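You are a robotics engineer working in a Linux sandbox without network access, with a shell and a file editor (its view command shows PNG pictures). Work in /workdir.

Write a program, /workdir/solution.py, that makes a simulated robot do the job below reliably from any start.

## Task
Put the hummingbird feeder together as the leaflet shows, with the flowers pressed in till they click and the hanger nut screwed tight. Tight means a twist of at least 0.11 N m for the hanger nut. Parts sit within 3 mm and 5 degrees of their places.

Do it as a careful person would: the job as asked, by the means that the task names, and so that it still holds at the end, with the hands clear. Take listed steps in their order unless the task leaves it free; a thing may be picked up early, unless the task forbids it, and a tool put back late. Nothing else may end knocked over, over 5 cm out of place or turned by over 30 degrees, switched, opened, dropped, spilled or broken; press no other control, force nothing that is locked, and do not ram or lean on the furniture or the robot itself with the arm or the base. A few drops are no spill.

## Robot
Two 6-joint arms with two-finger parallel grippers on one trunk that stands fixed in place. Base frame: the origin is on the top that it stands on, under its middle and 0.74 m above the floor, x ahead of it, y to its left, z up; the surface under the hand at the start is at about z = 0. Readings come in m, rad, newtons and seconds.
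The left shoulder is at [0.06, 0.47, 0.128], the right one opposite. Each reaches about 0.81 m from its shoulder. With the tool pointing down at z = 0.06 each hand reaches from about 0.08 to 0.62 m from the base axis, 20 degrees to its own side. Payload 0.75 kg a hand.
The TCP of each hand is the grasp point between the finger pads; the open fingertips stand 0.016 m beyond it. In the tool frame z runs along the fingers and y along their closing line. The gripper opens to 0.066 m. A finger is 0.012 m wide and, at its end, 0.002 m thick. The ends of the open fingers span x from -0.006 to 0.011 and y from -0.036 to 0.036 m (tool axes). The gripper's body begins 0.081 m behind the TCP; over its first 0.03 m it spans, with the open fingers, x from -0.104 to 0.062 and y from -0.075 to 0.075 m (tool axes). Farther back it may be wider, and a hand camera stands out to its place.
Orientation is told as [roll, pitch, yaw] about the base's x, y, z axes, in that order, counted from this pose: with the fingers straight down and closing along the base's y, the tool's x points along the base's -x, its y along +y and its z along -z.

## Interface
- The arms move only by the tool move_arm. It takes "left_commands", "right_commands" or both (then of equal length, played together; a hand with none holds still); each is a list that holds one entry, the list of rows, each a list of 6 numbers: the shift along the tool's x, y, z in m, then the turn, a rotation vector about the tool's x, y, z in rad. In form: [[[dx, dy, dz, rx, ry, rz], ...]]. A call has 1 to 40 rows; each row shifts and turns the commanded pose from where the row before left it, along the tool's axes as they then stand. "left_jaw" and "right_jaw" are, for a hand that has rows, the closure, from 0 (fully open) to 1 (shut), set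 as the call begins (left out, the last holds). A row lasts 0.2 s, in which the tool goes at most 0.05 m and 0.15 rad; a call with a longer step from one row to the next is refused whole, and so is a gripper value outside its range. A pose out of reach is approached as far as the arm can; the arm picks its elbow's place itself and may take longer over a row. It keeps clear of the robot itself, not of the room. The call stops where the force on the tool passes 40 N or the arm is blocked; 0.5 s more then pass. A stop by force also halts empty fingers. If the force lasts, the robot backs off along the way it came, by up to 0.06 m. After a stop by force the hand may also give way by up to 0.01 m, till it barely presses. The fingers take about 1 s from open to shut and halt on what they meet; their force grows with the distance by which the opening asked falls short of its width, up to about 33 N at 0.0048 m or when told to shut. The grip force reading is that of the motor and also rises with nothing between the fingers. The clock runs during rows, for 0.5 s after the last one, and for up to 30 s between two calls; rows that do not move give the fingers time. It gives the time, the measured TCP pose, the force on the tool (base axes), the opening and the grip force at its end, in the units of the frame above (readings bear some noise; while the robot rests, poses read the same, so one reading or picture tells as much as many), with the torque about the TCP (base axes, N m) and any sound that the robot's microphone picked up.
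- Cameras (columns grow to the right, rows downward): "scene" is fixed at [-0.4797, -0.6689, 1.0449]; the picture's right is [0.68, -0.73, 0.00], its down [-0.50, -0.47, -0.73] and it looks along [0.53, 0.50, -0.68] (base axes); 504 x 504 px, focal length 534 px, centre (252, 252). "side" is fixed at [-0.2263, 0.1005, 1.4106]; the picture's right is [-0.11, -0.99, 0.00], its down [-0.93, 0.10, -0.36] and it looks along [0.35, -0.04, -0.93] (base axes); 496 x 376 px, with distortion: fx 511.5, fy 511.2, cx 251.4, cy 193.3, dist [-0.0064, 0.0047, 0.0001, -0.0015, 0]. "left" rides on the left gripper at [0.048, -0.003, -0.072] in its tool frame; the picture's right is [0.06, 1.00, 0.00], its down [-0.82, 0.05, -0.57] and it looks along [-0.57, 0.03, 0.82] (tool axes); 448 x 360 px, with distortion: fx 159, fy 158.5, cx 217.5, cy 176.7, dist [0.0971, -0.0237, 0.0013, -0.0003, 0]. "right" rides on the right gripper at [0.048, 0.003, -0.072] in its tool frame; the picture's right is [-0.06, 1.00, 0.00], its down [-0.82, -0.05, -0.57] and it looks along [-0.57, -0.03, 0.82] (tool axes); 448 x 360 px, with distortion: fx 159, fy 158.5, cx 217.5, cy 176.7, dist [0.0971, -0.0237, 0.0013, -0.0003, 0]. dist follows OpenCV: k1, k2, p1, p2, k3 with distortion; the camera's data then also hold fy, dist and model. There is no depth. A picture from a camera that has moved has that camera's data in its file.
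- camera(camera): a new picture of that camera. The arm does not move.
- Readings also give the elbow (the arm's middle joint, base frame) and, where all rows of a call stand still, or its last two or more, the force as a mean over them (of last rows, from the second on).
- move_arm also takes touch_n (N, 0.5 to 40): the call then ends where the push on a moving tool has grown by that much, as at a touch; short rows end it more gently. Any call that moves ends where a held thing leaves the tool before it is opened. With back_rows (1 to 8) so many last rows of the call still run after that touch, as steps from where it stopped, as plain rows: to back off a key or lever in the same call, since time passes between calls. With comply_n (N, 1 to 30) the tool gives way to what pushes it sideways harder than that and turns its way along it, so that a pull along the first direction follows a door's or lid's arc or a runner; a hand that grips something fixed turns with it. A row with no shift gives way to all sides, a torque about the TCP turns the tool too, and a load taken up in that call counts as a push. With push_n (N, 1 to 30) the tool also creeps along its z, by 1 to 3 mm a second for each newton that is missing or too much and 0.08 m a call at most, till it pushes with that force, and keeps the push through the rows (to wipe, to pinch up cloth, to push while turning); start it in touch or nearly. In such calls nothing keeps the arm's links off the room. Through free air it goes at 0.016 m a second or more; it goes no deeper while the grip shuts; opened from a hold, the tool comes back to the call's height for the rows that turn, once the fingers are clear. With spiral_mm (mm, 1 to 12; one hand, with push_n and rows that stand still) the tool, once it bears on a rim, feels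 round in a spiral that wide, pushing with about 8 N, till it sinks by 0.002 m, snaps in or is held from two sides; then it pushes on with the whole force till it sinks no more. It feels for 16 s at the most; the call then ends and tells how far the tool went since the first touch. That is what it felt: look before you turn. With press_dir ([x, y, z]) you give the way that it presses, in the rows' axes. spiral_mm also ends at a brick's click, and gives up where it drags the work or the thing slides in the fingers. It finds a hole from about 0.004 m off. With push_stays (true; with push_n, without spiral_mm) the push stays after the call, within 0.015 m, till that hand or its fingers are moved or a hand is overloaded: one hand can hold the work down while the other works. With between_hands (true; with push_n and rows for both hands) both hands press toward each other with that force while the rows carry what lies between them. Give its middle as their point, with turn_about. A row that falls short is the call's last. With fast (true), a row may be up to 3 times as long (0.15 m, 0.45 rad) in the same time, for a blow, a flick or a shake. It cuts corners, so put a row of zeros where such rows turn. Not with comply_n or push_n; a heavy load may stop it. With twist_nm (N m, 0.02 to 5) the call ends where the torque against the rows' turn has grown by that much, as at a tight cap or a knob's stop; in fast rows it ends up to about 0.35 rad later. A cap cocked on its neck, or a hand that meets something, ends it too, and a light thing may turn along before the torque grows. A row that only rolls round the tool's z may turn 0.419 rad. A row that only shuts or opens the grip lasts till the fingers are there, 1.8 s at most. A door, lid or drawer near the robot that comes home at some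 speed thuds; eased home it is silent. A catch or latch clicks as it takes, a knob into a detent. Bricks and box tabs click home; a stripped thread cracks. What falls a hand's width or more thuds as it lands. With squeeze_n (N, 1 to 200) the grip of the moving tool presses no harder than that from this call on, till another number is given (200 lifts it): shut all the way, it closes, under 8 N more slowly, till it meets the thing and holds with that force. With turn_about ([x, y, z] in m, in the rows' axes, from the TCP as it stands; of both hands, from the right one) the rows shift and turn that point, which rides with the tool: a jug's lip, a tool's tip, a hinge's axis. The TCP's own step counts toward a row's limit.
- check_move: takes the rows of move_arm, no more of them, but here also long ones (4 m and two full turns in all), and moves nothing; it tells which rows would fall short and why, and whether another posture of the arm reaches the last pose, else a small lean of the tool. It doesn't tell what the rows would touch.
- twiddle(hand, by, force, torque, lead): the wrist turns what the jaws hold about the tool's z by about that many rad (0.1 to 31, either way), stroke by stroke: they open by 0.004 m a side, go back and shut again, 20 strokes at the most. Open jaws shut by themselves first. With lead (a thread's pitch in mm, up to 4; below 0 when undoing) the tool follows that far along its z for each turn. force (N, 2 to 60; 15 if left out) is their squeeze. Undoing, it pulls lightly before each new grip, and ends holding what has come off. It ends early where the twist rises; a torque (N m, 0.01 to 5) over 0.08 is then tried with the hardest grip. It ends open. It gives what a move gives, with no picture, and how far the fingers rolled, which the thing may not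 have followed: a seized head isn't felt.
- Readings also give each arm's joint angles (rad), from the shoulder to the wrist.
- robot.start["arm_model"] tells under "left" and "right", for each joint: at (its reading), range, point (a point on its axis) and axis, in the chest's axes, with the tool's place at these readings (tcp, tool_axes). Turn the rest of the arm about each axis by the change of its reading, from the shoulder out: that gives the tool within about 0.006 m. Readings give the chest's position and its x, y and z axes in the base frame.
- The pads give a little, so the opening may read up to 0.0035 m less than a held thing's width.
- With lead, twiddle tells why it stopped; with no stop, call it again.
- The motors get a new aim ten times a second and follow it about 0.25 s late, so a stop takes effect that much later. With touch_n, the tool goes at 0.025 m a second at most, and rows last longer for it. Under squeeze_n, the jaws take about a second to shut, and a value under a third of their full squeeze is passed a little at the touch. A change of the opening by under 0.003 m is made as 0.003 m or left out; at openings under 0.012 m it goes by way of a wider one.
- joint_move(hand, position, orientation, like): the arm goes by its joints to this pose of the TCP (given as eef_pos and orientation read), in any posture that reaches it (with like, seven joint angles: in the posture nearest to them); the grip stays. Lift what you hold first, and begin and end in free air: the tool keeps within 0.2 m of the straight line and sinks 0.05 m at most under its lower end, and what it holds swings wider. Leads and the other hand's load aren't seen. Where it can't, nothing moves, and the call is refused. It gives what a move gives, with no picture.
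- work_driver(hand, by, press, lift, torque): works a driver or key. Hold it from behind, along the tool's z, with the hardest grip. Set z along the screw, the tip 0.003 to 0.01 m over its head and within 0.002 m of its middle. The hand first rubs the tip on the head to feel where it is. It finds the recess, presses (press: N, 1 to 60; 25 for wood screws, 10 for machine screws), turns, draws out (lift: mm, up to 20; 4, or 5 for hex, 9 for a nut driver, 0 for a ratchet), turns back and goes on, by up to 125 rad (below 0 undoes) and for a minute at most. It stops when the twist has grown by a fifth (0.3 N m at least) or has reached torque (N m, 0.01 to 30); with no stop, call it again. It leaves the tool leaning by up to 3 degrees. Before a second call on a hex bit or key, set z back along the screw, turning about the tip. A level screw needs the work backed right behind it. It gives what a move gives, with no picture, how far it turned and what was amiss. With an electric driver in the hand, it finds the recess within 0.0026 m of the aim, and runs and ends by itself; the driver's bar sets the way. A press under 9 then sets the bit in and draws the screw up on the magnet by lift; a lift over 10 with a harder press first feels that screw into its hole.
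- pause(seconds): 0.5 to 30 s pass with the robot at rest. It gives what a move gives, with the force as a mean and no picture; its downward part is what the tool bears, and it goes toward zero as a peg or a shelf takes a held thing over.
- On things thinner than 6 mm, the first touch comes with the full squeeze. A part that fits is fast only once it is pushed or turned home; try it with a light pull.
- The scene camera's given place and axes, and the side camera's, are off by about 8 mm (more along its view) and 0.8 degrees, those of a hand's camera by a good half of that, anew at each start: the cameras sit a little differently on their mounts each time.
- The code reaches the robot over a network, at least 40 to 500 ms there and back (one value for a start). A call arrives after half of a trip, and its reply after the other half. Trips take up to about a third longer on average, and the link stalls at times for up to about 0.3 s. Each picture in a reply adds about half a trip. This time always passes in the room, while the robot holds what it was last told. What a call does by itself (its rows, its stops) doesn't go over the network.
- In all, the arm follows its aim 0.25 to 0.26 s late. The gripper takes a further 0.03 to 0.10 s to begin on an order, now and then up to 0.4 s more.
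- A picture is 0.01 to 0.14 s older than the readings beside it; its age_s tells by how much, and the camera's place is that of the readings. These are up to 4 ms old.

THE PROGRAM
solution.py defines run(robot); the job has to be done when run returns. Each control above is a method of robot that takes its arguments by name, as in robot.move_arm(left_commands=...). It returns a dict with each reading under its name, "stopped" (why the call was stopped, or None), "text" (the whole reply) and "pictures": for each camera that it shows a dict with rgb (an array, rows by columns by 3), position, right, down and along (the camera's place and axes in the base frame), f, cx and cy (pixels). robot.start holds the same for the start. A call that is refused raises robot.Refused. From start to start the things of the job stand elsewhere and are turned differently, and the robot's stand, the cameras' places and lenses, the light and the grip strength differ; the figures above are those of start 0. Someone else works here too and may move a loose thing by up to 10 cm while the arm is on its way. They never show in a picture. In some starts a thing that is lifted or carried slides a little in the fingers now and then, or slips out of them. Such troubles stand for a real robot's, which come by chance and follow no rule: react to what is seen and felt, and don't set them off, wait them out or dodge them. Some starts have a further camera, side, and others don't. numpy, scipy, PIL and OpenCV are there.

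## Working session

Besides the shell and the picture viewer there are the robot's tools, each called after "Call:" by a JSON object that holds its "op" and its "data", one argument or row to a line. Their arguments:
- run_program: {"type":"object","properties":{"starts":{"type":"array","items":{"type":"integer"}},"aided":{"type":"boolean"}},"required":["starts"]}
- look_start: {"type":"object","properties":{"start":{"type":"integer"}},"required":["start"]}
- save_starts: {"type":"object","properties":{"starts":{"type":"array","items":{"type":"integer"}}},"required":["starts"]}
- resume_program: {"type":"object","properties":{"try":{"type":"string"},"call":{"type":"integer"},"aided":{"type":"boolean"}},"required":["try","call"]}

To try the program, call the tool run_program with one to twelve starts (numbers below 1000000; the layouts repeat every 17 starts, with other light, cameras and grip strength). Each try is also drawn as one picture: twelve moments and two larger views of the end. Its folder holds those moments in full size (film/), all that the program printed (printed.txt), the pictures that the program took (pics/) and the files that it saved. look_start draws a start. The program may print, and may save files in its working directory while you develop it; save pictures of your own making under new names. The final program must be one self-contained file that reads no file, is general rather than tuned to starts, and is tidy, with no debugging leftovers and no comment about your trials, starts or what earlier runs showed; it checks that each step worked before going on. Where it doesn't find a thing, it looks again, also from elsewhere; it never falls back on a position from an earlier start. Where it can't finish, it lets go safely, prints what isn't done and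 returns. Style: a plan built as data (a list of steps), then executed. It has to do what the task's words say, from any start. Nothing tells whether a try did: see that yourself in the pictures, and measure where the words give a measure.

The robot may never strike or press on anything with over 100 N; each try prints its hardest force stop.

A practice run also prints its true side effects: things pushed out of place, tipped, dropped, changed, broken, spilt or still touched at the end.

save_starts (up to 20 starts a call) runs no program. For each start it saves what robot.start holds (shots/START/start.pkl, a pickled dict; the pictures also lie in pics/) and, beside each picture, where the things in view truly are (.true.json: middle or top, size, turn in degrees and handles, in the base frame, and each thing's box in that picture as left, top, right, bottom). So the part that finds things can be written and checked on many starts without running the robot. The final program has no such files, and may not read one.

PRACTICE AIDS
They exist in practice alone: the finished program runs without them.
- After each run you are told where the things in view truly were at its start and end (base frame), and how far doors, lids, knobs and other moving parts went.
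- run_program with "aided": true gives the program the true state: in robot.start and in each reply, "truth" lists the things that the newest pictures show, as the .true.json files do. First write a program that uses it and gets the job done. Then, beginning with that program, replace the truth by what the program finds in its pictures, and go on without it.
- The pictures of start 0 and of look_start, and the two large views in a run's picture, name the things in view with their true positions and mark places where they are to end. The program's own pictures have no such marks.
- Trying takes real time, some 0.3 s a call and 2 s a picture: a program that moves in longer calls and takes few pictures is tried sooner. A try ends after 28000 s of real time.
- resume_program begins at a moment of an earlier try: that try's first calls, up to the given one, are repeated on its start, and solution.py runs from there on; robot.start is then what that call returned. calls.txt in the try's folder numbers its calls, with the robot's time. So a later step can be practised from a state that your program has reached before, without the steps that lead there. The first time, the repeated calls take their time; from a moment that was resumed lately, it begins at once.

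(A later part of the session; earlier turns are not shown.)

View /tmp/a.png

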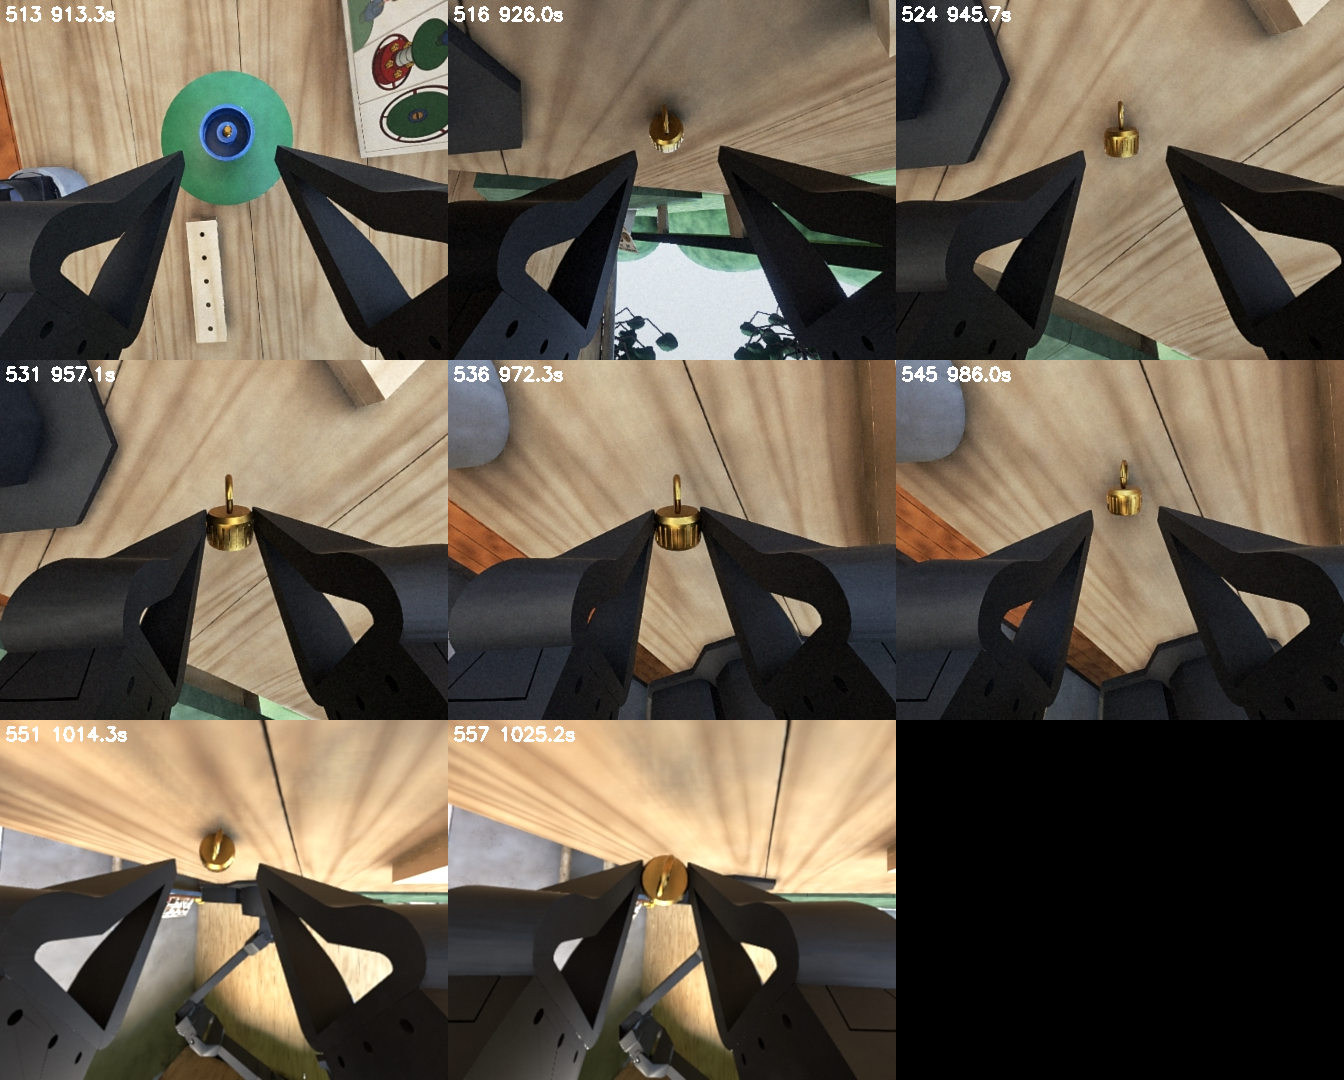

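Call:
{"op": "run_program", "data": {
  "starts": [170,171,172,173,174,175,176,177,178,179,180,181],
  "aided": false
}}

```text
start 170: the program ran to its end; ended at 1292 s after 844 calls; force stops 0; side effects: none; picture: runs/052_start170/film.png
truly, at the start (base frame, m): feeder basin middle [0.361, 0.018, 0.097], turned -89.0 degrees; feeder cover middle [0.385, 0.259, 0.014], turned -126.0 degrees; nectar tube middle [0.229, 0.282, 0.043], turned -33.0 degrees; tube stopper middle [0.215, 0.419, 0.009], turned 100.0 degrees; rain shade middle [0.513, -0.276, 0.021], turned 132.0 degrees; ant moat middle [0.167, -0.239, 0.011], turned 109.0 degrees; feeding flower middle [0.18, -0.147, 0.013], turned 135.0 degrees; feeding flower middle [0.17, -0.326, 0.013], turned -78.0 degrees; feeding flower middle [0.365, -0.368, 0.013], turned -115.0 degrees; feeding flower middle [0.504, -0.061, 0.013], turned -60.0 degrees; feeding flower middle [0.322, -0.294, 0.013], turned -163.0 degrees; hanger nut middle [0.278, -0.418, 0.014], turned -64.0 degrees; flower rack middle [0.26, -0.185, 0.011], turned -90.0 degrees; leaflet middle [0.628, 0.239, 0.133], turned -93.0 degrees
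truly, at the end (base frame, m): feeder basin middle [0.359, 0.092, 0.097], turned 121.0 degrees; feeder cover middle [0.36, 0.091, 0.032], turned 45.0 degrees; nectar tube middle [0.36, 0.09, 0.073], turned -25.0 degrees; tube stopper middle [0.36, 0.09, 0.117], turned -166.0 degrees; rain shade middle [0.36, 0.09, 0.139], turned -179.0 degrees; ant moat middle [0.36, 0.09, 0.171], turned -142.0 degrees; feeding flower middle [0.382, 0.134, 0.033], turned 168.0 degrees; feeding flower middle [0.318, 0.069, 0.033], turned 135.0 degrees; feeding flower middle [0.408, 0.083, 0.033], turned 159.0 degrees; feeding flower middle [0.327, 0.125, 0.033], turned -178.0 degrees; feeding flower middle [0.368, 0.044, 0.033], turned -176.0 degrees; hanger nut middle [0.36, 0.091, 0.2], turned -70.0 degrees
The feeder is put together.

start 171: the program ran to its end; ended at 1117 s after 777 calls; force stops 0; side effects: none; picture: runs/052_start171/film.png
truly, at the start (base frame, m): feeder basin middle [0.355, -0.141, 0.097], turned -90.0 degrees; feeder cover middle [0.373, 0.092, 0.014], turned -126.0 degrees; nectar tube middle [0.183, 0.058, 0.043], turned -111.0 degrees; tube stopper middle [0.205, 0.238, 0.009], turned -110.0 degrees; rain shade middle [0.524, -0.349, 0.021], turned -91.0 degrees; ant moat middle [0.361, -0.496, 0.011], turned 85.0 degrees; feeding flower middle [0.172, -0.094, 0.013], turned 96.0 degrees; feeding flower middle [0.42, -0.521, 0.013], turned 0.0 degrees; feeding flower middle [0.465, -0.476, 0.013], turned 167.0 degrees; feeding flower middle [0.478, -0.231, 0.013], turned 109.0 degrees; feeding flower middle [0.345, -0.298, 0.013], turned -17.0 degrees; hanger nut middle [0.076, -0.239, 0.014], turned -168.0 degrees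; flower rack middle [0.248, -0.341, 0.011], turned -89.0 degrees; leaflet middle [0.657, 0.032, 0.133], turned -91.0 degrees
truly, at the end (base frame, m): feeder basin middle [0.355, -0.143, 0.097], turned -93.0 degrees; feeder cover middle [0.355, -0.141, 0.032], turned -167.0 degrees; nectar tube middle [0.355, -0.141, 0.073], turned -159.0 degrees; tube stopper middle [0.355, -0.142, 0.117], turned -28.0 degrees; rain shade middle [0.355, -0.141, 0.139], turned -80.0 degrees; ant moat middle [0.355, -0.142, 0.171], turned 130.0 degrees; feeding flower middle [0.366, -0.187, 0.033], turned 82.0 degrees; feeding flower middle [0.403, -0.144, 0.033], turned -113.0 degrees; feeding flower middle [0.314, -0.166, 0.033], turned 116.0 degrees; feeding flower middle [0.319, -0.109, 0.033], turned 88.0 degrees; feeding flower middle [0.374, -0.096, 0.033], turned 17.0 degrees; hanger nut middle [0.355, -0.142, 0.2], turned 27.0 degrees; flower rack middle [0.248, -0.341, 0.011], turned -89.0 degrees
The feeder is put together.

start 172: the program ran to its end; ended at 1191 s after 888 calls; force stops 0; side effects: none; picture: runs/052_start172/film.png
truly, at the start (base frame, m): feeder basin middle [0.287, 0.017, 0.097], turned -161.0 degrees; feeder cover middle [0.218, 0.345, 0.014], turned 105.0 degrees; nectar tube middle [0.16, 0.188, 0.043], turned -91.0 degrees; tube stopper middle [0.401, 0.266, 0.009], turned 75.0 degrees; rain shade middle [0.374, -0.202, 0.021], turned -177.0 degrees; ant moat middle [0.038, -0.301, 0.011], turned 105.0 degrees; feeding flower middle [0.302, -0.409, 0.013], turned -107.0 degrees; feeding flower middle [0.321, -0.49, 0.013], turned -35.0 degrees; feeding flower middle [0.122, -0.247, 0.013], turned -5.0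 degrees; feeding flower middle [0.11, -0.328, 0.013], turned 92.0 degrees; feeding flower middle [0.251, -0.498, 0.013], turned 71.0 degrees; hanger nut middle [0.238, -0.442, 0.014], turned -28.0 degrees; leaflet middle [0.595, 0.149, 0.133], turned -87.0 degrees; flower rack middle [0.21, -0.235, 0.011], turned -90.0 degrees
truly, at the end (base frame, m): feeder basin middle [0.297, 0.057, 0.097], turned -22.0 degrees; feeder cover middle [0.297, 0.056, 0.032], turned -94.0 degrees; nectar tube middle [0.297, 0.057, 0.073], turned -84.0 degrees; tube stopper middle [0.297, 0.058, 0.117], turned 27.0 degrees; rain shade middle [0.296, 0.057, 0.139], turned 172.0 degrees; ant moat middle [0.296, 0.057, 0.171], turned -13.0 degrees; feeding flower middle [0.309, 0.01, 0.033], turned -166.0 degrees; feeding flower middle [0.257, 0.031, 0.033], turned 152.0 degrees; feeding flower middle [0.315, 0.101, 0.033], turned 69.0 degrees; feeding flower middle [0.345, 0.053, 0.033], turned 18.0 degrees; feeding flower middle [0.261, 0.087, 0.033], turned -168.0 degrees; hanger nut middle [0.296, 0.057, 0.2], turned 103.0 degrees; flower rack middle [0.21, -0.235, 0.011], turned -90.0 degrees
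Setback: the nut slipped out of the fingers
The feeder is put together.

start 173: the program ran to its end; ended at 1164 s after 876 calls; force stops 0; side effects: none; picture: runs/052_start173/film.png
truly, at the start (base frame, m): feeder basin middle [0.394, -0.065, 0.097], turned -75.0 degrees; feeder cover middle [0.167, 0.26, 0.014], turned -112.0 degrees; nectar tube middle [0.344, 0.299, 0.043], turned -81.0 degrees; tube stopper middle [0.355, 0.139, 0.009], turned 0.0 degrees; rain shade middle [0.53, -0.296, 0.021], turned -103.0 degrees; ant moat middle [0.063, -0.231, 0.011], turned 80.0 degrees; feeding flower middle [0.31, -0.394, 0.013], turned 168.0 degrees; feeding flower middle [0.321, -0.524, 0.013], turned -73.0 degrees; feeding flower middle [0.47, -0.444, 0.013], turned -168.0 degrees; feeding flower middle [0.205, -0.186, 0.013], turned 91.0 degrees; feeding flower middle [0.342, -0.327, 0.013], turned -167.0 degrees; hanger nut middle [0.412, -0.507, 0.014], turned -11.0 degrees; flower rack middle [0.26, -0.285, 0.011], turned -90.0 degrees; leaflet middle [0.651, 0.09, 0.133], turned -87.0 degrees
truly, at the end (base frame, m): feeder basin middle [0.402, -0.134, 0.097], turned 63.0 degrees; feeder cover middle [0.402, -0.135, 0.032], turned 130.0 degrees; nectar tube middle [0.402, -0.135, 0.073], turned -93.0 degrees; tube stopper middle [0.401, -0.135, 0.117], turned 48.0 degrees; rain shade middle [0.401, -0.135, 0.139], turned -143.0 degrees; ant moat middle [0.401, -0.135, 0.171], turned -1.0 degrees; feeding flower middle [0.45, -0.131, 0.033], turned -158.0 degrees; feeding flower middle [0.361, -0.109, 0.033], turned 29.0 degrees; feeding flower middle [0.365, -0.166, 0.033], turned -20.0 degrees; feeding flower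 middle [0.413, -0.088, 0.033], turned 173.0 degrees; feeding flower middle [0.42, -0.179, 0.033], turned 98.0 degrees; hanger nut middle [0.401, -0.135, 0.2], turned 27.0 degrees; flower rack middle [0.26, -0.285, 0.011], turned -90.0 degrees
Setback: the shade slipped out of the fingers
The feeder is put together.

start 174: the program ran to its end; ended at 1301 s after 923 calls; force stops 0; side effects: none; picture: runs/052_start174/film.png
truly, at the start (base frame, m): feeder basin middle [0.267, 0.026, 0.097], turned -89.0 degrees; feeder cover middle [0.205, 0.286, 0.014], turned 9.0 degrees; nectar tube middle [0.226, 0.453, 0.043], turned 165.0 degrees; tube stopper middle [0.344, 0.294, 0.009], turned -90.0 degrees; rain shade middle [0.558, -0.24, 0.021], turned -175.0 degrees; ant moat middle [0.435, -0.453, 0.011], turned 94.0 degrees; feeding flower middle [0.111, -0.286, 0.013], turned -57.0 degrees; feeding flower middle [0.136, -0.054, 0.013], turned 146.0 degrees; feeding flower middle [0.257, -0.14, 0.013], turned 54.0 degrees; feeding flower middle [0.196, -0.452, 0.013], turned -114.0 degrees; feeding flower middle [0.397, -0.14, 0.013], turned -94.0 degrees; hanger nut middle [0.303, -0.381, 0.014], turned -46.0 degrees; leaflet middle [0.539, 0.147, 0.133], turned -88.0 degrees; flower rack middle [0.287, -0.223, 0.011], turned -99.0 degrees
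truly, at the end (base frame, m): feeder basin middle [0.267, 0.028, 0.097], turned -19.0 degrees; feeder cover middle [0.266, 0.027, 0.032], turned -164.0 degrees; nectar tube middle [0.266, 0.028, 0.073], turned -65.0 degrees; tube stopper middle [0.266, 0.029, 0.117], turned 153.0 degrees; rain shade middle [0.266, 0.029, 0.139], turned -138.0 degrees; ant moat middle [0.266, 0.029, 0.171], turned -40.0 degrees; feeding flower middle [0.226, 0.001, 0.033], turned 141.0 degrees; feeding flower middle [0.283, 0.073, 0.033], turned -161.0 degrees; feeding flower middle [0.279, -0.019, 0.033], turned 166.0 degrees; feeding flower middle [0.228, 0.057, 0.033], turned 32.0 degrees; feeding flower middle [0.314, 0.026, 0.033], turned 108.0 degrees; hanger nut middle [0.266, 0.029, 0.2], turned 95.0 degrees; flower rack middle [0.287, -0.223, 0.011], turned -99.0 degrees
Setback: the flower wasn't gripped
The feeder is put together.

start 175: the program ran to its end; ended at 1298 s after 886 calls; force stops 0; side effects: none; picture: runs/052_start175/film.png
truly, at the start (base frame, m): feeder basin middle [0.333, 0.029, 0.097], turned -98.0 degrees; feeder cover middle [0.197, 0.243, 0.014], turned 79.0 degrees; nectar tube middle [0.203, 0.453, 0.043], turned -178.0 degrees; tube stopper middle [0.345, 0.458, 0.009], turned -86.0 degrees; rain shade middle [0.496, -0.204, 0.021], turned 88.0 degrees; ant moat middle [0.343, -0.364, 0.011], turned -7.0 degrees; feeding flower middle [0.171, -0.364, 0.013], turned 55.0 degrees; feeding flower middle [0.183, -0.001, 0.013], turned 47.0 degrees; feeding flower middle [0.203, -0.225, 0.013], turned 35.0 degrees; feeding flower middle [0.193, -0.126, 0.013], turned 19.0 degrees; feeding flower middle [0.312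, -0.218, 0.013], turned 41.0 degrees; hanger nut middle [0.247, -0.4, 0.014], turned 144.0 degrees; flower rack middle [0.26, -0.185, 0.011], turned -90.0 degrees; leaflet middle [0.619, 0.239, 0.133], turned -83.0 degrees
truly, at the end (base frame, m): feeder basin middle [0.328, 0.068, 0.097], turned 71.0 degrees; feeder cover middle [0.327, 0.066, 0.032], turned -72.0 degrees; nectar tube middle [0.327, 0.067, 0.073], turned -154.0 degrees; tube stopper middle [0.327, 0.068, 0.117], turned 32.0 degrees; rain shade middle [0.327, 0.068, 0.139], turned 102.0 degrees; ant moat middle [0.328, 0.068, 0.171], turned 140.0 degrees; feeding flower middle [0.281, 0.081, 0.033], turned -154.0 degrees; feeding flower middle [0.299, 0.027, 0.033], turned -139.0 degrees; feeding flower middle [0.355, 0.027, 0.033], turned -19.0 degrees; feeding flower middle [0.373, 0.081, 0.033], turned -41.0 degrees; feeding flower middle [0.327, 0.114, 0.033], turned 127.0 degrees; hanger nut middle [0.327, 0.067, 0.2], turned -73.0 degrees
The feeder is put together.

start 176: the program ran to its end; ended at 1179 s after 888 calls; force stops 0; side effects: none; picture: runs/052_start176/film.png
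truly, at the start (base frame, m): feeder basin middle [0.251, -0.03, 0.097], turned -87.0 degrees; feeder cover middle [0.215, 0.181, 0.014], turned -88.0 degrees; nectar tube middle [0.045, 0.14, 0.043], turned 150.0 degrees; tube stopper middle [0.129, 0.339, 0.009], turned -43.0 degrees; rain shade middle [0.439, -0.259, 0.021], turned -99.0 degrees; ant moat middle [0.407, -0.395, 0.011], turned 24.0 degrees; feeding flower middle [0.119, -0.065, 0.013], turned -6.0 degrees; feeding flower middle [0.301, -0.405, 0.013], turned -70.0 degrees; feeding flower middle [0.066, -0.206, 0.013], turned 16.0 degrees; feeding flower middle [0.071, -0.318, 0.013], turned -64.0 degrees; feeding flower middle [0.308, -0.48, 0.013], turned 123.0 degrees; hanger nut middle [0.001, -0.305, 0.014], turned -3.0 degrees; leaflet middle [0.496, 0.145, 0.133], turned -91.0 degrees; flower rack middle [0.16, -0.235, 0.011], turned -90.0 degrees
truly, at the end (base frame, m): feeder basin middle [0.253, -0.033, 0.097], turned -93.0 degrees; feeder cover middle [0.253, -0.032, 0.032], turned -95.0 degrees; nectar tube middle [0.253, -0.032, 0.073], turned 167.0 degrees; tube stopper middle [0.254, -0.032, 0.117], turned 43.0 degrees; rain shade middle [0.254, -0.032, 0.139], turned -138.0 degrees; ant moat middle [0.253, -0.032, 0.171], turned -116.0 degrees; feeding flower middle [0.272, 0.012, 0.033], turned 17.0 degrees; feeding flower middle [0.217, -0.001, 0.033], turned -42.0 degrees; feeding flower middle [0.264, -0.079, 0.033], turned -40.0 degrees; feeding flower middle [0.212, -0.057, 0.033], turned 78.0 degrees; feeding flower middle [0.301, -0.037, 0.033], turned 68.0 degrees; hanger nut middle [0.253, -0.032, 0.2], turned -126.0 degrees; flower rack middle [0.16, -0.235,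 0.011], turned -90.0 degrees
Setback: the shade slipped out of the fingers
The feeder is put together.

start 177: the program ran to its end; ended at 804 s after 553 calls; force stops 0; side effects: none; picture: runs/052_start177/film.png
truly, at the start (base frame, m): feeder basin middle [0.37, 0.02, 0.097], turned -95.0 degrees; feeder cover middle [0.439, 0.382, 0.014], turned -1.0 degrees; nectar tube middle [0.398, 0.229, 0.043], turned -170.0 degrees; tube stopper middle [0.269, 0.39, 0.009], turned -156.0 degrees; rain shade middle [0.457, -0.182, 0.021], turned 89.0 degrees; ant moat middle [0.275, -0.33, 0.011], turned 90.0 degrees; feeding flower middle [0.12, -0.224, 0.013], turned 36.0 degrees; feeding flower middle [0.269, -0.254, 0.013], turned -105.0 degrees; feeding flower middle [0.217, -0.392, 0.013], turned -69.0 degrees; feeding flower middle [0.207, -0.002, 0.013], turned -2.0 degrees; feeding flower middle [0.454, -0.316, 0.013], turned 66.0 degrees; hanger nut middle [0.346, -0.449, 0.014], turned -56.0 degrees; flower rack middle [0.202, -0.173, 0.011], turned -75.0 degrees; leaflet middle [0.644, 0.142, 0.133], turned -88.0 degrees
truly, at the end (base frame, m): feeder basin middle [0.336, 0.077, 0.097], turned -169.0 degrees; feeder cover middle [0.338, 0.077, 0.033], turned -97.0 degrees; nectar tube middle [0.338, 0.077, 0.074], turned 157.0 degrees; tube stopper middle [0.338, 0.077, 0.118], turned -62.0 degrees; rain shade middle [0.337, 0.077, 0.14], turned 82.0 degrees; ant moat middle [0.338, 0.077, 0.171], turned -21.0 degrees; feeding flower middle [0.358, 0.12, 0.033], turned -150.0 degrees; feeding flower middle [0.296, 0.053, 0.033], turned 91.0 degrees; feeding flower middle [0.347, 0.029, 0.033], turned -114.0 degrees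; feeding flower middle [0.386, 0.071, 0.033], turned -44.0 degrees; feeding flower middle [0.303, 0.109, 0.033], turned -118.0 degrees; hanger nut middle [0.104, 0.136, 0.019], turned -39.0 degrees; flower rack middle [0.202, -0.173, 0.011], turned -75.0 degrees
Setback: the right arm has no free way
Setback: the right arm has no free way
Setback: the right arm has no free way
Setback: the right arm has no free way
Setback: the right arm has no free way
Setback: the right arm has no free way
Setback: the right arm has no free way
Setback: the right arm has no free way
Setback: the right arm has no free way
Not done: screw the hanger nut tight

start 178: the program ran to its end; ended at 1304 s after 1011 calls; force stops 0; side effects: none; picture: runs/052_start178/film.png
truly, at the start (base frame, m): feeder basin middle [0.355, 0.059, 0.097], turned -90.0 degrees; feeder cover middle [0.251, 0.307, 0.014], turned -93.0 degrees; nectar tube middle [0.106, 0.314, 0.043], turned 65.0 degrees; tube stopper middle [0.448, 0.207, 0.009], turned -124.0 degrees; rain shade middle [0.512, -0.173, 0.021], turned -118.0 degrees; ant moat middle [0.472, -0.359, 0.011], turned 119.0 degrees; feeding flower middle [0.194, 0.053, 0.013], turned -4.0 degrees; feeding flower middle [0.481, 0.11, 0.013], turned 12.0 degrees; feeding flower middle [0.327, -0.165, 0.013], turned 76.0 degrees; feeding flower middle [0.219, -0.289, 0.013], turned 108.0 degrees; feeding flower middle [0.175, -0.175, 0.013], turned -100.0 degrees; hanger nut middle [0.302, -0.351, 0.014], turned -141.0 degrees; flower rack middle [0.207, -0.122, 0.011], turned -70.0 degrees; leaflet middle [0.64, 0.293, 0.133], turned -89.0 degrees
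truly, at the end (base frame, m): feeder basin middle [0.35, 0.081, 0.097], turned -24.0 degrees; feeder cover middle [0.349, 0.08, 0.032], turned -22.0 degrees; nectar tube middle [0.349, 0.08, 0.073], turned 143.0 degrees; rain shade middle [0.348, 0.081, 0.139], turned -116.0 degrees; ant moat middle [0.349, 0.081, 0.171], turned -115.0 degrees; feeding flower middle [0.367, 0.125, 0.033], turned -52.0 degrees; feeding flower middle [0.312, 0.111, 0.033], turned 65.0 degrees; feeding flower middle [0.397, 0.077, 0.033], turned 154.0 degrees; feeding flower middle [0.308, 0.054, 0.033], turned -4.0 degrees; feeding flower middle [0.361, 0.033, 0.033], turned 176.0 degrees; hanger nut middle [0.349, 0.081, 0.2], turned 108.0 degrees
Setback: the flower doesn't go in
Setback: the nut slipped out of the fingers
The feeder is put together.

start 179: the program ran to its end; ended at 1280 s after 810 calls; force stops 0; side effects: none; picture: runs/052_start179/film.png
truly, at the start (base frame, m): feeder basin middle [0.376, 0.133, 0.097], turned -90.0 degrees; feeder cover middle [0.228, 0.368, 0.014], turned 97.0 degrees; nectar tube middle [0.314, 0.544, 0.043], turned 180.0 degrees; tube stopper middle [0.363, 0.353, 0.009], turned -120.0 degrees; rain shade middle [0.53, -0.181, 0.021], turned -76.0 degrees; ant moat middle [0.507, -0.013, 0.011], turned -151.0 degrees; feeding flower middle [0.161, 0.04, 0.013], turned -85.0 degrees; feeding flower middle [0.261, -0.27, 0.013], turned -178.0 degrees; feeding flower middle [0.434, -0.028, 0.013], turned 174.0 degrees; feeding flower middle [0.153, -0.241, 0.013], turned 106.0 degrees; feeding flower middle [0.224, 0.093, 0.013], turned 57.0 degrees; hanger nut middle [0.429, -0.347, 0.014], turned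 -44.0 degrees; flower rack middle [0.227, -0.123, 0.011], turned -102.0 degrees; leaflet middle [0.657, 0.338, 0.133], turned -89.0 degrees
truly, at the end (base frame, m): feeder basin middle [0.373, 0.128, 0.097], turned -19.0 degrees; feeder cover middle [0.372, 0.127, 0.032], turned -167.0 degrees; nectar tube middle [0.372, 0.127, 0.073], turned -17.0 degrees; tube stopper middle [0.371, 0.127, 0.117], turned -107.0 degrees; rain shade middle [0.372, 0.127, 0.139], turned -73.0 degrees; ant moat middle [0.372, 0.127, 0.171], turned -152.0 degrees; feeding flower middle [0.39, 0.171, 0.033], turned 32.0 degrees; feeding flower middle [0.42, 0.123, 0.033], turned -111.0 degrees; feeding flower middle [0.383, 0.08, 0.033], turned -50.0 degrees; feeding flower middle [0.331, 0.102, 0.033], turned -51.0 degrees; feeding flower middle [0.335, 0.158, 0.033], turned 149.0 degrees; hanger nut middle [0.372, 0.128, 0.2], turned -56.0 degrees
The feeder is put together.

start 180: the program ran to its end; ended at 1291 s after 927 calls; force stops 0; side effects: none; picture: runs/052_start180/film.png
truly, at the start (base frame, m): feeder basin middle [0.351, 0.037, 0.097], turned -99.0 degrees; feeder cover middle [0.224, 0.286, 0.014], turned -3.0 degrees; nectar tube middle [0.475, 0.333, 0.043], turned 176.0 degrees; tube stopper middle [0.325, 0.453, 0.009], turned 12.0 degrees; rain shade middle [0.392, -0.18, 0.021], turned 95.0 degrees; ant moat middle [0.168, -0.344, 0.011], turned 53.0 degrees; feeding flower middle [0.177, 0.173, 0.013], turned 7.0 degrees; feeding flower middle [0.201, -0.414, 0.013], turned 99.0 degrees; feeding flower middle [0.209, -0.074, 0.013], turned -24.0 degrees; feeding flower middle [0.27, -0.421, 0.013], turned 92.0 degrees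; feeding flower middle [0.511, -0.109, 0.013], turned -74.0 degrees; hanger nut middle [0.096, -0.282, 0.014], turned 108.0 degrees; flower rack middle [0.26, -0.185, 0.011], turned -90.0 degrees; leaflet middle [0.63, 0.159, 0.133], turned -92.0 degrees
truly, at the end (base frame, m): feeder basin middle [0.328, 0.07, 0.097], turned 107.0 degrees; feeder cover middle [0.328, 0.07, 0.032], turned -38.0 degrees; nectar tube middle [0.327, 0.069, 0.073], turned 122.0 degrees; tube stopper middle [0.328, 0.07, 0.117], turned 118.0 degrees; rain shade middle [0.328, 0.07, 0.139], turned 76.0 degrees; ant moat middle [0.328, 0.07, 0.171], turned -91.0 degrees; feeding flower middle [0.357, 0.108, 0.033], turned 132.0 degrees; feeding flower middle [0.327, 0.022, 0.033], turned 19.0 degrees; feeding flower middle [0.301, 0.109, 0.033], turned 126.0 degrees; feeding flower middle [0.282, 0.056, 0.033], turned -19.0 degrees; feeding flower middle [0.373, 0.053, 0.033], turned 19.0 degrees; hanger nut middle [0.328, 0.069, 0.2], turned -80.0 degrees
The feeder is put together.

start 181: the program ran to its end; ended at 1206 s after 880 calls; force stops 0; side effects: none; picture: runs/052_start181/film.png
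truly, at the start (base frame, m): feeder basin middle [0.38, 0.022, 0.097], turned -97.0 degrees; feeder cover middle [0.17, 0.227, 0.014], turned -75.0 degrees; nectar tube middle [0.37, 0.271, 0.043], turned 50.0 degrees; tube stopper middle [0.328, 0.411, 0.009], turned 78.0 degrees; rain shade middle [0.562, -0.252, 0.021], turned 12.0 degrees; ant moat middle [0.364, -0.324, 0.011], turned -164.0 degrees; feeding flower middle [0.225, 0.063, 0.013], turned -82.0 degrees; feeding flower middle [0.349, -0.201, 0.013], turned -49.0 degrees; feeding flower middle [0.187, -0.171, 0.013], turned 50.0 degrees; feeding flower middle [0.307, -0.451, 0.013], turned -21.0 degrees; feeding flower middle [0.17, -0.269, 0.009], turned -9.0 degrees; hanger nut middle [0.067, -0.282, 0.014], turned -93.0 degrees; flower rack middle [0.253, -0.206, 0.011], turned -89.0 degrees; leaflet middle [0.624, 0.231, 0.133], turned -86.0 degrees
truly, at the end (base frame, m): feeder basin middle [0.333, 0.11, 0.097], turned 63.0 degrees; feeder cover middle [0.332, 0.108, 0.032], turned 123.0 degrees; nectar tube middle [0.332, 0.109, 0.073], turned 0.0 degrees; tube stopper middle [0.332, 0.11, 0.117], turned -165.0 degrees; rain shade middle [0.332, 0.11, 0.139], turned 14.0 degrees; ant moat middle [0.332, 0.11, 0.171], turned 12.0 degrees; feeding flower middle [0.292, 0.082, 0.033], turned 91.0 degrees; feeding flower middle [0.349, 0.153, 0.033], turned 105.0 degrees; feeding flower middle [0.38, 0.106, 0.033], turned 30.0 degrees; feeding flower middle [0.295, 0.139, 0.033], turned 86.0 degrees; feeding flower middle [0.345, 0.062, 0.033], turned -61.0 degrees; hanger nut middle [0.332, 0.109, 0.2], turned 115.0 degrees
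Setback: the nut slipped out of the fingers
The feeder is put together.
```

View /workdir/runs/052_start177/film.png

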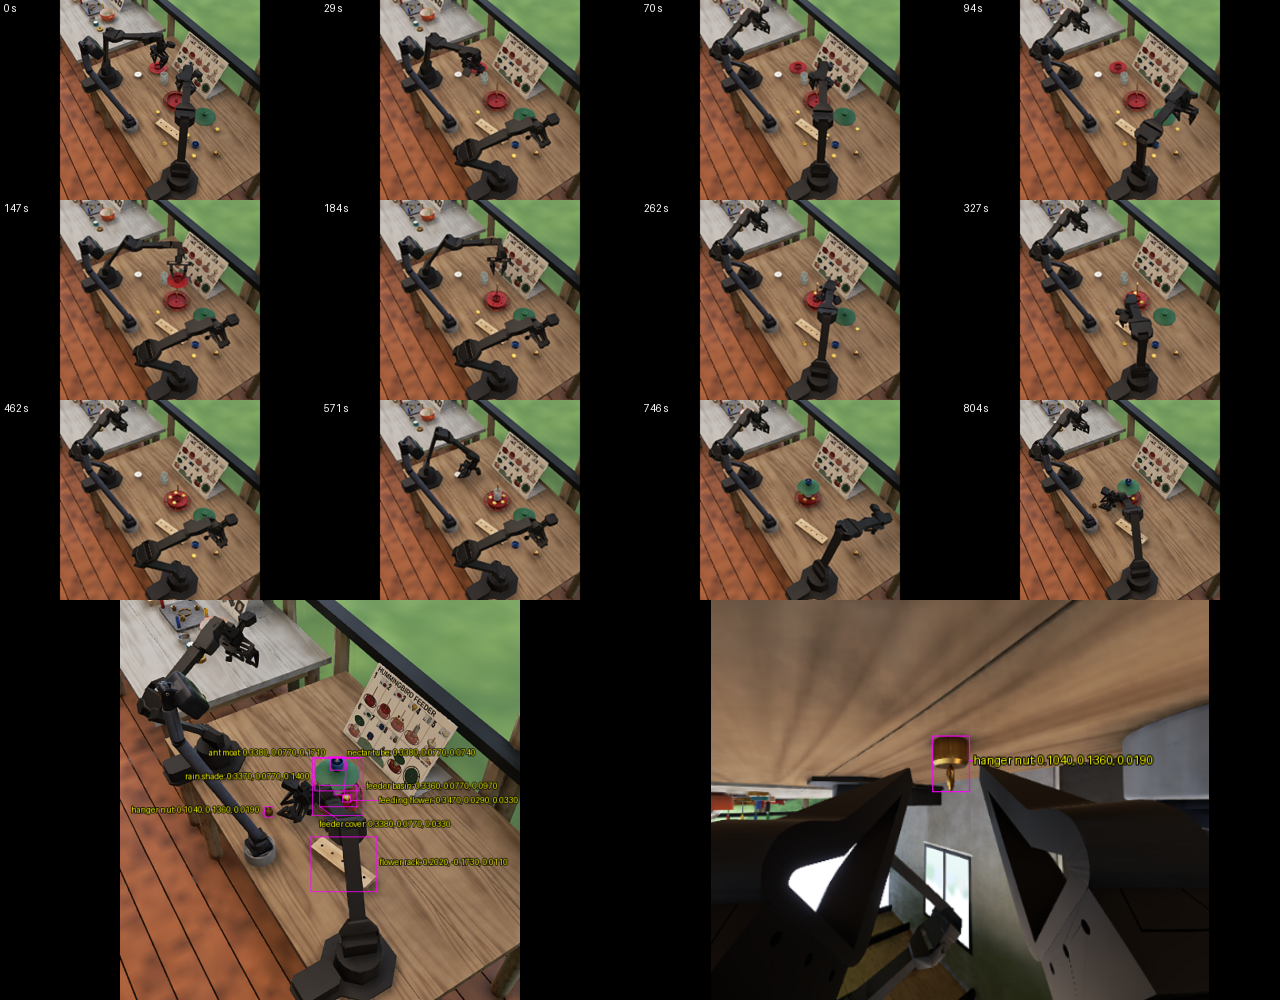

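```bash
cd /workdir; tail -32 runs/052_start177/calls.txt | tr '\n' ';'; echo; cat dev/src/60_space.py; cat dev/src/20_kinematics.py | head -30; sed -n 1,75p dev/src/50_world.py
```

```text
522 749.8 s move_arm;523 749.9 s camera;524 754.0 s move_arm;525 759.6 s move_arm;526 761.6 s move_arm;527 762.3 s move_arm;528 762.4 s camera;529 765.2 s move_arm;530 768.0 s move_arm;531 770.2 s move_arm;532 771.0 s move_arm;533 771.0 s camera;534 773.0 s move_arm;535 774.6 s move_arm;536 776.5 s move_arm;537 778.5 s move_arm;538 779.3 s move_arm;539 779.4 s camera;540 788.7 s move_arm;541 791.0 s move_arm;542 793.2 s move_arm;543 794.0 s move_arm;544 794.1 s camera;545 796.1 s move_arm;546 796.9 s move_arm;547 797.7 s move_arm;548 798.5 s move_arm;549 800.2 s move_arm;550 801.4 s move_arm;551 803.2 s move_arm;552 804.0 s move_arm;553 804.0 s camera;
# ---------------------------------------------------------------- free space

TIP_Z, FULL_OPENING = 0.016, 0.066
FINGER_ENDS = np.array([[-0.002, 0, TIP_Z], [0.010, 0, TIP_Z]])
HUB, FAR = np.array([-0.02, 0, -0.075]), 0.06
PARKED = np.array([-0.25, -0.75, 1.9, 0.0, 1.5, 0.0])


def block(xs, ys, zs, radius):
    return np.array([(*at, radius) for at in product(xs, ys, zs)]) * MM


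BODY = np.concatenate([
    block([-17, 17], np.linspace(-60, 60, 7), [-98], 19), block([44], [-14, 14], [-88, -108], 19),
    block([-45, -68, -88], [-8, 8], [-110, -125], 19), block([0], [0], [-130, -160, -195], 40)])


def finger_balls(opening):
    """Balls (x, y, z, radius) in the tool's frame that fill the wedge-shaped fingers."""
    balls = []
    for z in (14.5, 10, 5, -1, -8, -16, -25, -36, -48, -61, -73):
        back = 16 - z
        r = 1 + 0.17 * back
        balls += [(x, side * (opening / 2 / MM + r), z, r) for side in (-1, 1)
                  for x in np.linspace(-4 - 0.2 * back + r, 10.5 + 0.26 * back - r, 3)]
    return np.array(balls) * MM


def link_balls(points):
    """Balls along the upper arm and the forearm, in the base frame."""
    share = np.linspace(0, 1, 9)[:, None]
    shoulder, elbow, wrist = (points[..., k:k + 1, :] for k in (1, 2, 3))
    centres = np.concatenate([shoulder + share * (elbow - shoulder), elbow + share * (wrist - elbow)], -2)
    return centres, np.repeat([0.06, 0.04], 9)


def filling(shape):
    """Small balls that fill a part."""
    step = 0.011
    X = np.array(list(product(*[np.arange(-7, 8) * step] * 2, np.arange(0.004, shape.height, step))))
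    X = np.r_[X[shape.distance(X) < 0.004], shape.hull[::2]]
    return np.c_[X, np.maximum(-shape.distance(X), 0) - np.maximum(shape.distance(X), 0)]


class Fixture:
    """A box or a wedge that stands on the table and is to be left alone; its front leans back by the given angle."""

    def __init__(self, T, depth, width, height, lean=0.0):
        self.T, self.half, self.lean = T, np.array([depth, width, height]) / 2, lean

    def distance(self, P):
        X = apply(inv(self.T), P)
        out = np.abs(X - self.half * UP) - self.half
        front = X[..., 2] * np.sin(self.lean) - (X[..., 0] + self.half[0]) * np.cos(self.lean)
        return np.maximum(np.linalg.norm(np.maximum(out, 0), axis=-1) + np.minimum(out.max(-1), 0), front)

    def outline(self):
        X = np.array(list(product(*[np.linspace(-1, 1, 5)] * 2, [0, 1, 2]))) * self.half
        return apply(self.T, np.c_[np.maximum(X[:, 0], X[:, 2] * np.tan(self.lean) - self.half[0]), X[:, 1:]])


class Space:
    """What one arm has to keep clear of."""

    def __init__(self, world, rig, without=(), parked=False):
        self.rig, self.fixtures = rig, list(world.fixtures.values())
        self.bases = [r.shoulder for r in world.rigs.values()]
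        self.things = [(t.shape, t.world()) for t in world.known() if not t.rides(rig) and t not in without]
        other = next(r for r in world.rigs.values() if r is not rig)
        points, _, T = other.chain(PARKED * mirror(other.hand) if parked else other.q)
        hand = np.r_[BODY, finger_balls(other.opening)]
        links, radii = link_balls(points)
        self.other = np.c_[np.r_[links, apply(T, hand[:, :3])], np.r_[radii, hand[:, 3]] + 0.012]

    def gap(self, P, table=True):
        """Distance of points from the nearest obstacle, up to FAR; the table and the cover's plate may be left out."""
        flat = P.reshape(-1, 3)
        gap = np.minimum(flat[:, 2] if table else 1.0, np.minimum(0.76 - flat[:, 0], FAR + 0.06))
        for centre, radius, top in [(np.zeros(3), 0.06, 0.2)] + [(base, 0.105, 0.03) for base in self.bases]:
            gap = np.minimum(gap, np.maximum(np.hypot(*(flat - centre).T[:2]) - radius, flat[:, 2] - top))
        for fixture in self.fixtures:
            gap = np.minimum(gap, fixture.distance(flat))
        for shape, T in self.things:
            near = np.nonzero(((flat - apply(T, shape.middle)) ** 2).sum(1) < (shape.size + GRID_REACH) ** 2)[0]
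            X = apply(inv(T), flat[near])
            over_plate = (X[:, 2] > PLATE - 0.002) & (shape is SHAPES['cover'] and T[2, 2] > 0 and not table)
            gap[near] = np.minimum(gap[near], np.where(over_plate, COLLAR.distance(X), shape.distance(X)))
        low, high = self.other[:, :3].min(0) - 0.13, self.other[:, :3].max(0) + 0.13
        near = np.nonzero(((flat > low) & (flat < high)).all(1))[0]
        if len(near):
            gap[near] = np.minimum(gap[near], (cdist(flat[near], self.other[:, :3]) - self.other[:, 3]).min(1))
        return gap.reshape(P.shape[:-1])

    def room(self, T, balls, table=True):
        """The least gap around some balls that ride on these poses."""
        return np.minimum((self.gap(apply(T, balls[:, :3]), table) - balls[:, 3]).min(-1), FAR)

    def arm_room(self, q):
        """The least gap around the arm and the gripper's body, also to the upper arm and to the robot's posts."""
        points, _, T = self.rig.chain(q)
        links, radii = link_balls(points)
        gripper = apply(T, np.r_[BODY[::3, :3], [[0, 0, 0]]])
        own = np.linalg.norm(gripper[..., None, :] - links[..., None, :7, :], axis=-1) - 0.075
        hub = apply(linkage(self.rig.shoulder, q)[2], HUB)
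        posts = [np.linalg.norm(hub - np.r_[foot, 0] - UP * np.minimum(hub[..., 2:], top), axis=-1) - apart
                 for foot, top, apart in ((self.rig.shoulder[:2], 0.06, 0.188), ([-0.02, 0], 0.3, 0.122))]
        around = (self.gap(links[..., 6:, :]) - radii[6:]).min(-1)
        return np.minimum.reduce([self.room(T, BODY), around, own.min((-1, -2)), *posts])

    def clearance(self, q, balls):
        """The least gap at these joint angles; balls are the fingers and the load."""
        return np.minimum(self.arm_room(q), self.room(self.rig.chain(q)[2], balls))


def in_range(q, margin=0.0):
    return ((q > JOINT_LOW + margin) & (q < JOINT_HIGH - margin)).all(-1)


def between(a, b, step):
    return np.linspace(a, b, int(np.abs((b - a) * JOINT_LEVERS).sum() / step) + 2)


def find_route(space, start, goal, balls):
    """Joint angles to pass through from start to goal: a shortest path whose legs are checked only when tried."""
    ends = np.array([start, goal])
    margin = min(0.022, space.clearance(ends, balls).min() - 0.002)
    rng = np.random.default_rng(0)
    for scatter, count in ((0, 0), (0.25, 60), (0.7, 250)):
        tools = space.rig.chain(between(start, goal, 0.25))[2]
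        outward = np.r_[(pos(tools[0]) - space.rig.shoulder)[:2], 0]
        raised = [space.rig.joints_for(shifted(tools, UP * lift - outward * back))
                  for lift in (0.04, 0.09, 0.16, 0.24) for back in (0, 0.25)]
        nodes = np.concatenate(raised)
        nodes[:, [3, 5]] = np.tile(between(start, goal, 0.25)[:, [3, 5]], (len(raised), 1))
        nodes = np.r_[nodes, nodes[rng.integers(len(nodes), size=count)] + rng.normal(0, scatter, (count, 6))]
        nodes = nodes[in_range(nodes)]
        nodes = np.r_[ends, nodes[space.clearance(nodes, balls) > 0.028]] if len(nodes) else ends
        cost, checked = cdist(nodes * JOINT_LEVERS, nodes * JOINT_LEVERS) + 0.03, set()
        for _ in range(250):
            length, before = dijkstra(cost, indices=1, return_predecessors=True)
            if np.isinf(length[0]):
                break
            path = [0]
            while path[-1] != 1:
                path.append(before[path[-1]])
            for a, b in zip(path, path[1:]):
                if (a, b) not in checked:
                    leg = between(nodes[a], nodes[b], 0.02)
                    from_ends = cdist(leg * JOINT_LEVERS, ends * JOINT_LEVERS).min(1)
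                    if (space.clearance(leg, balls) < np.minimum(margin + 0.12 * from_ends, 0.024)).any():
                        cost[a, b] = cost[b, a] = np.inf
                        break
                    checked.add((a, b))
            else:
                return nodes[path]
    return None


# ---------------------------------------------------------------- arm kinematics

HANDS = ('left', 'right')
UPPER_ARM, FOREARM, HAND_LENGTH = np.array([0.05955, 0.0, 0.3]), 0.3, 0.1997
LINK_TO_TOOL = np.array([[0.0, 0, 1], [0, 1, 0], [-1, 0, 0]])
TOOL_DOWN = np.diag([-1.0, 1, -1])
JOINT_LOW = np.array([-2.6, -1.6, 0.42, -2.85, 0.2, -2.88])
JOINT_HIGH = np.array([2.6, 1.15, 2.85, 2.85, 2.1, 2.88])
JOINT_LEVERS = np.array([0.5, 0.5, 0.4, 0.2, 0.22, 0.11])


def linkage(shoulder, q):
    """Points on the six joint axes, the axes, and the tool's pose, for joint angles q."""
    q = np.moveaxis(q, -1, 0)
    waist = turn(2, q[0])
    elbow = shoulder + waist @ turn(1, q[1]) @ UPPER_ARM
    fore = waist @ turn(1, q[1] + q[2] - np.pi / 2)
    wrist = elbow + fore[..., 0] * FOREARM
    rolled = fore @ turn(0, q[3])
    R = rolled @ turn(1, q[4]) @ turn(0, q[5]) @ LINK_TO_TOOL
    base = np.broadcast_to(shoulder, elbow.shape)
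    points = np.stack([base, base, elbow, wrist, wrist, wrist], -2)
    axes = np.stack([waist[..., 2], waist[..., 1], waist[..., 1], fore[..., 0], rolled[..., 1], R[..., 2]], -2)
    return points, axes, pose(wrist + R[..., 2] * HAND_LENGTH, R)


def solve_joints(shoulder, T, like=None):
    """Joint angles for tool poses (elbow up); out of reach gives a stretched elbow."""
    w = pos(T) - axis_of(T) * HAND_LENGTH - shoulder
    upper, lean = np.linalg.norm(UPPER_ARM), np.arctan2(UPPER_ARM[0], UPPER_ARM[2])
# ---------------------------------------------------------------- what is where

PART_KINDS = ['basin', 'cover', 'shade', 'stopper', 'moat', 'tube'] + ['flower'] * 5 + ['nut']
TWINS = {'flower': 'nut', 'nut': 'flower'}  # parts that are easily taken for each other
PAD = np.array([0.004, 0, 0.011])
STATES = 2 * 24 + 6 * len(PART_KINDS)
JOINT_PLAY = 0.0008
CLOSE = 0.28  # the range from which a camera can judge how a part lies


class Rig:
    """An arm as it truly stands: offsets and play of its joints, and how its camera and its base are seated."""

    def __init__(self, hand, start, first):
        self.hand, self.index = hand, np.arange(first, first + 24)
        self.shoulder = np.round(np.add(start['arm_model'][hand]['point'][1], start['chest position']), 3)
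        self.offset, self.play, self.seat, self.base = np.zeros(6), np.zeros(6), pose(), pose(self.shoulder)
        self.lens = Lens(start['pictures'][hand])
        self.q, self.opening = read_joints(start, hand), start[hand + '_grip_width']
        self.mounts, self.shunned = [], []
        self.note_mount(read_tool(start, hand), told_pose(start['pictures'][hand]))

    def note_mount(self, tool, camera):
        self.mounts.append(inv(tool) @ camera)
        mounts = np.array(self.mounts)
        self.mount = pose(np.median(pos(mounts), 0), Rotation.from_matrix(rot(mounts)).mean().as_matrix())

    def shun(self, weight=1.0):
        """Notes that a try in the present posture came to nothing."""
        self.shunned.append((self.q.copy(), weight))

    def distaste(self, q):
        bumps = (weight * np.exp(-(((q - bad) * JOINT_LEVERS) ** 2).sum(-1) / 0.15 ** 2)
                 for bad, weight in self.shunned)
        return sum(bumps, np.zeros(q.shape[:-1]))

    def effort(self, q):
        """What counts against a posture: that it is far off, and that it was tried in vain."""
        return 0.5 * np.sqrt(np.linalg.norm((q - self.q) * JOINT_LEVERS, axis=-1)) + self.distaste(q)

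    def read(self, tool):
        self.q = solve_joints(self.shoulder, tool, self.q)

    def chain(self, q):
        points, axes, T = linkage(np.zeros(3), q + self.offset)
        return apply(self.base, points), axes @ rot(self.base).T, self.base @ T

    def joints_for(self, T, like=None):
        """The joint readings at which the tool truly has these poses."""
        return solve_joints(np.zeros(3), inv(self.base) @ T, None if like is None else like + self.offset) - self.offset

    def world(self):
        return self.chain(self.q + self.play)[2]

    def eye(self):
        return self.seat @ self.mount

    def camera(self):
        return self.world() @ self.eye()

    def range_to(self, place):
        return np.linalg.norm(place - pos(self.camera()))

    def jacobian(self, camera=False):
        points, axes, T = self.chain(self.q + self.play)
        J, joints = np.zeros((6, STATES)), twists(axes, points)
        J[:, self.index] = np.c_[joints, joints, nudges(T, pos(T @ self.seat)) * camera, nudges(pose(), pos(self.base))]
        return J

    def correct(self, x):
        self.offset, self.play = self.offset + x[:6], self.play + x[6:12]
        self.seat, self.base = nudged(self.seat, x[12:18]), nudged(self.base, x[18:])


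class Thing:
```

```bash
cd /workdir/dev; cat sn.py; cat mksnaps.py; ls snaps | wc -l; ls snaps | head -5; sed -n 75,135p src/50_world.py; ls ../shots | head -50 | tr '\n' ' '
```

```text
"""Perception test bed: worlds as they stood before each look of a run, under the present source."""
import glob,pickle,functools,os
from replay import read_log
G={'__name__':'sol'}
exec(compile(''.join(open(f).read()+'\n' for f in sorted(glob.glob('/workdir/dev/%s/*.py'%os.environ.get('SRC','src'))))+open('/workdir/dev/rec.py').read()+open('/workdir/dev/viz.py').read()+open('/workdir/dev/exp/dbg.py').read().split('def wrap_method')[0],'sol','exec'),G)
globals().update({k:v for k,v in G.items() if not k.startswith('__')})
@functools.lru_cache(1)
def run_data(run):
    L=[x for x in read_log(run) if not isinstance(x[2],str)]
    S={}
    with open('/workdir/runs/%s/snaps.pkl'%run,'rb') as f:
        while True:
            try: S.update(pickle.load(f))
            except EOFError: break
    return L,S
def upgrade(W):
    W.__dict__.setdefault('hints',{k:[] for k in SHAPES})
    for t in W.things:
        t.__dict__.setdefault('known',t.local is not None)
        for k,v in Thing(t.kind,0).__dict__.items(): t.__dict__.setdefault(k,v)
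    for r in W.rigs.values():
        r.shunned=[s for s in r.__dict__.get('shunned',[]) if isinstance(s,tuple)]
    return W
def snap(run,n):
    L,S=run_data(run); hand,blob=S[n]; W=upgrade(thaw(blob,None).world)
    return W,W.rigs[hand],L[n][2]['pictures'][hand],L[n][2].get('truth') or []
def calls(run): return sorted(run_data(run)[1])
def truth_at(run,n): return run_data(run)[0][n][2].get('truth') or []
def runs(pat='0*'): return sorted(p.split('/')[3] for p in glob.glob('/workdir/runs/%s/snaps.pkl'%pat))
def sheet(ims,cols,path='/tmp/a.png'):
    ims=list(ims); ims+=[np.zeros_like(ims[0])]*(-len(ims)%cols)
    cv2.imwrite(path,np.vstack([np.hstack(ims[k:k+cols]) for k in range(0,len(ims),cols)])[...,::-1])
def crop(im,uv,r,k,text=''):
    x,y=np.int32(np.array(uv)*k); im=np.pad(im,((r,r),(r,r),(0,0)))[max(y,0):max(y,0)+2*r,max(x,0):max(x,0)+2*r].copy()
    im=np.pad(im,((0,2*r-im.shape[0]),(0,2*r-im.shape[1]),(0,0)))
    cv2.putText(im,text,(2,12),0,.42,(255,255,255),1,cv2.LINE_AA); return im
from rp import *
import pickle,sys,io,contextlib,types
for run in sys.argv[1:]:
    S={}
    def patch(G):
        A=G['Arm']; snap=A.snap
        def s(a):
            d=snap(a); S[a.robot.n]=(a.hand,G['freeze'](types.SimpleNamespace(world=a.world))); return d
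        A.snap=s
    with contextlib.redirect_stdout(io.StringIO()): replay(run,107 if run=='026_start2' else 330 if run in('027_start6',) else None,patch)
    pickle.dump(S,open('/workdir/runs/%s/snaps.pkl'%run,'wb')); print(run,len(S),flush=True)
4
030_start24_476.bin
030_start32_408.bin
030_start32_527.bin
030_start6_484.bin
class Thing:
    """A part. Its pose is relative to its holder: the table (None), a Rig, or the Thing that it is fitted to."""

    def __init__(self, kind, first):
        self.kind, self.shape, self.index = kind, SHAPES[kind], np.arange(first, first + 6)
        self.holder = self.local = self.match = None
        self.sightings = self.misses = self.tries = 0
        self.known = self.done = False
        self.guesses, self.judged_from, self.upset = [], np.inf, kind in TWINS

    @property
    def sure(self):
        return self.known and not self.misses

    @property
    def big(self):
        return self.shape.radius > 0.05

    def forget(self):
        self.known, self.judged_from = False, np.inf

    def frame(self):
        return pose() if self.holder is None else self.holder.world()

    def world(self):
        return self.frame() @ self.local

    def rides(self, other):
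        return self.holder is other or isinstance(self.holder, Thing) and self.holder.rides(other)

    def with_riders(self, world):
        return [thing for thing in world.known() if thing is self or thing.rides(self)]

    def covered(self, world):
        """The height up to which other parts are stacked on this one."""
        return max((pos(t.local)[2] + t.shape.height + 0.003 for t in world.known() if t.holder is self), default=0.0)

    def place(self):
        return apply(self.world(), self.shape.middle)

    def overlaps(self, other):
        return np.linalg.norm(self.place() - other.place()) < 0.7 * (self.shape.radius + other.shape.radius)

    def floor(self):
        return apply(self.world(), self.shape.hull)[:, 2].min()

    def jacobian(self):
        J = np.zeros((6, STATES)) if self.holder is None else self.holder.jacobian()
        J[:, self.index] = nudges(self.frame(), pos(self.world()))
        return J

    def correct(self, x):
        if self.known:
            self.local = nudged(self.local, x)

    def slack(self):
        """Covariance of a small move that may have happened unseen."""
        if self.holder is None:
            drift = 0.03 if self.misses and self.kind == 'basin' else 0.003
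            return table_spread(self.shape, rot(self.local), drift, 0.12)
        if isinstance(self.holder, Rig):
0 1 10 1000 1001 1002 1003 1004 1005 1006 1007 1008 1009 1010 1011 1012 1013 1014 1015 1016 1017 1018 1019 1020 1021 1022 1023 1024 1025 1026 1027 1028 1029 1030 1031 1032 1033 1034 1035 1036 1037 1038 1039 11 12 13 14 15 16 17 
```

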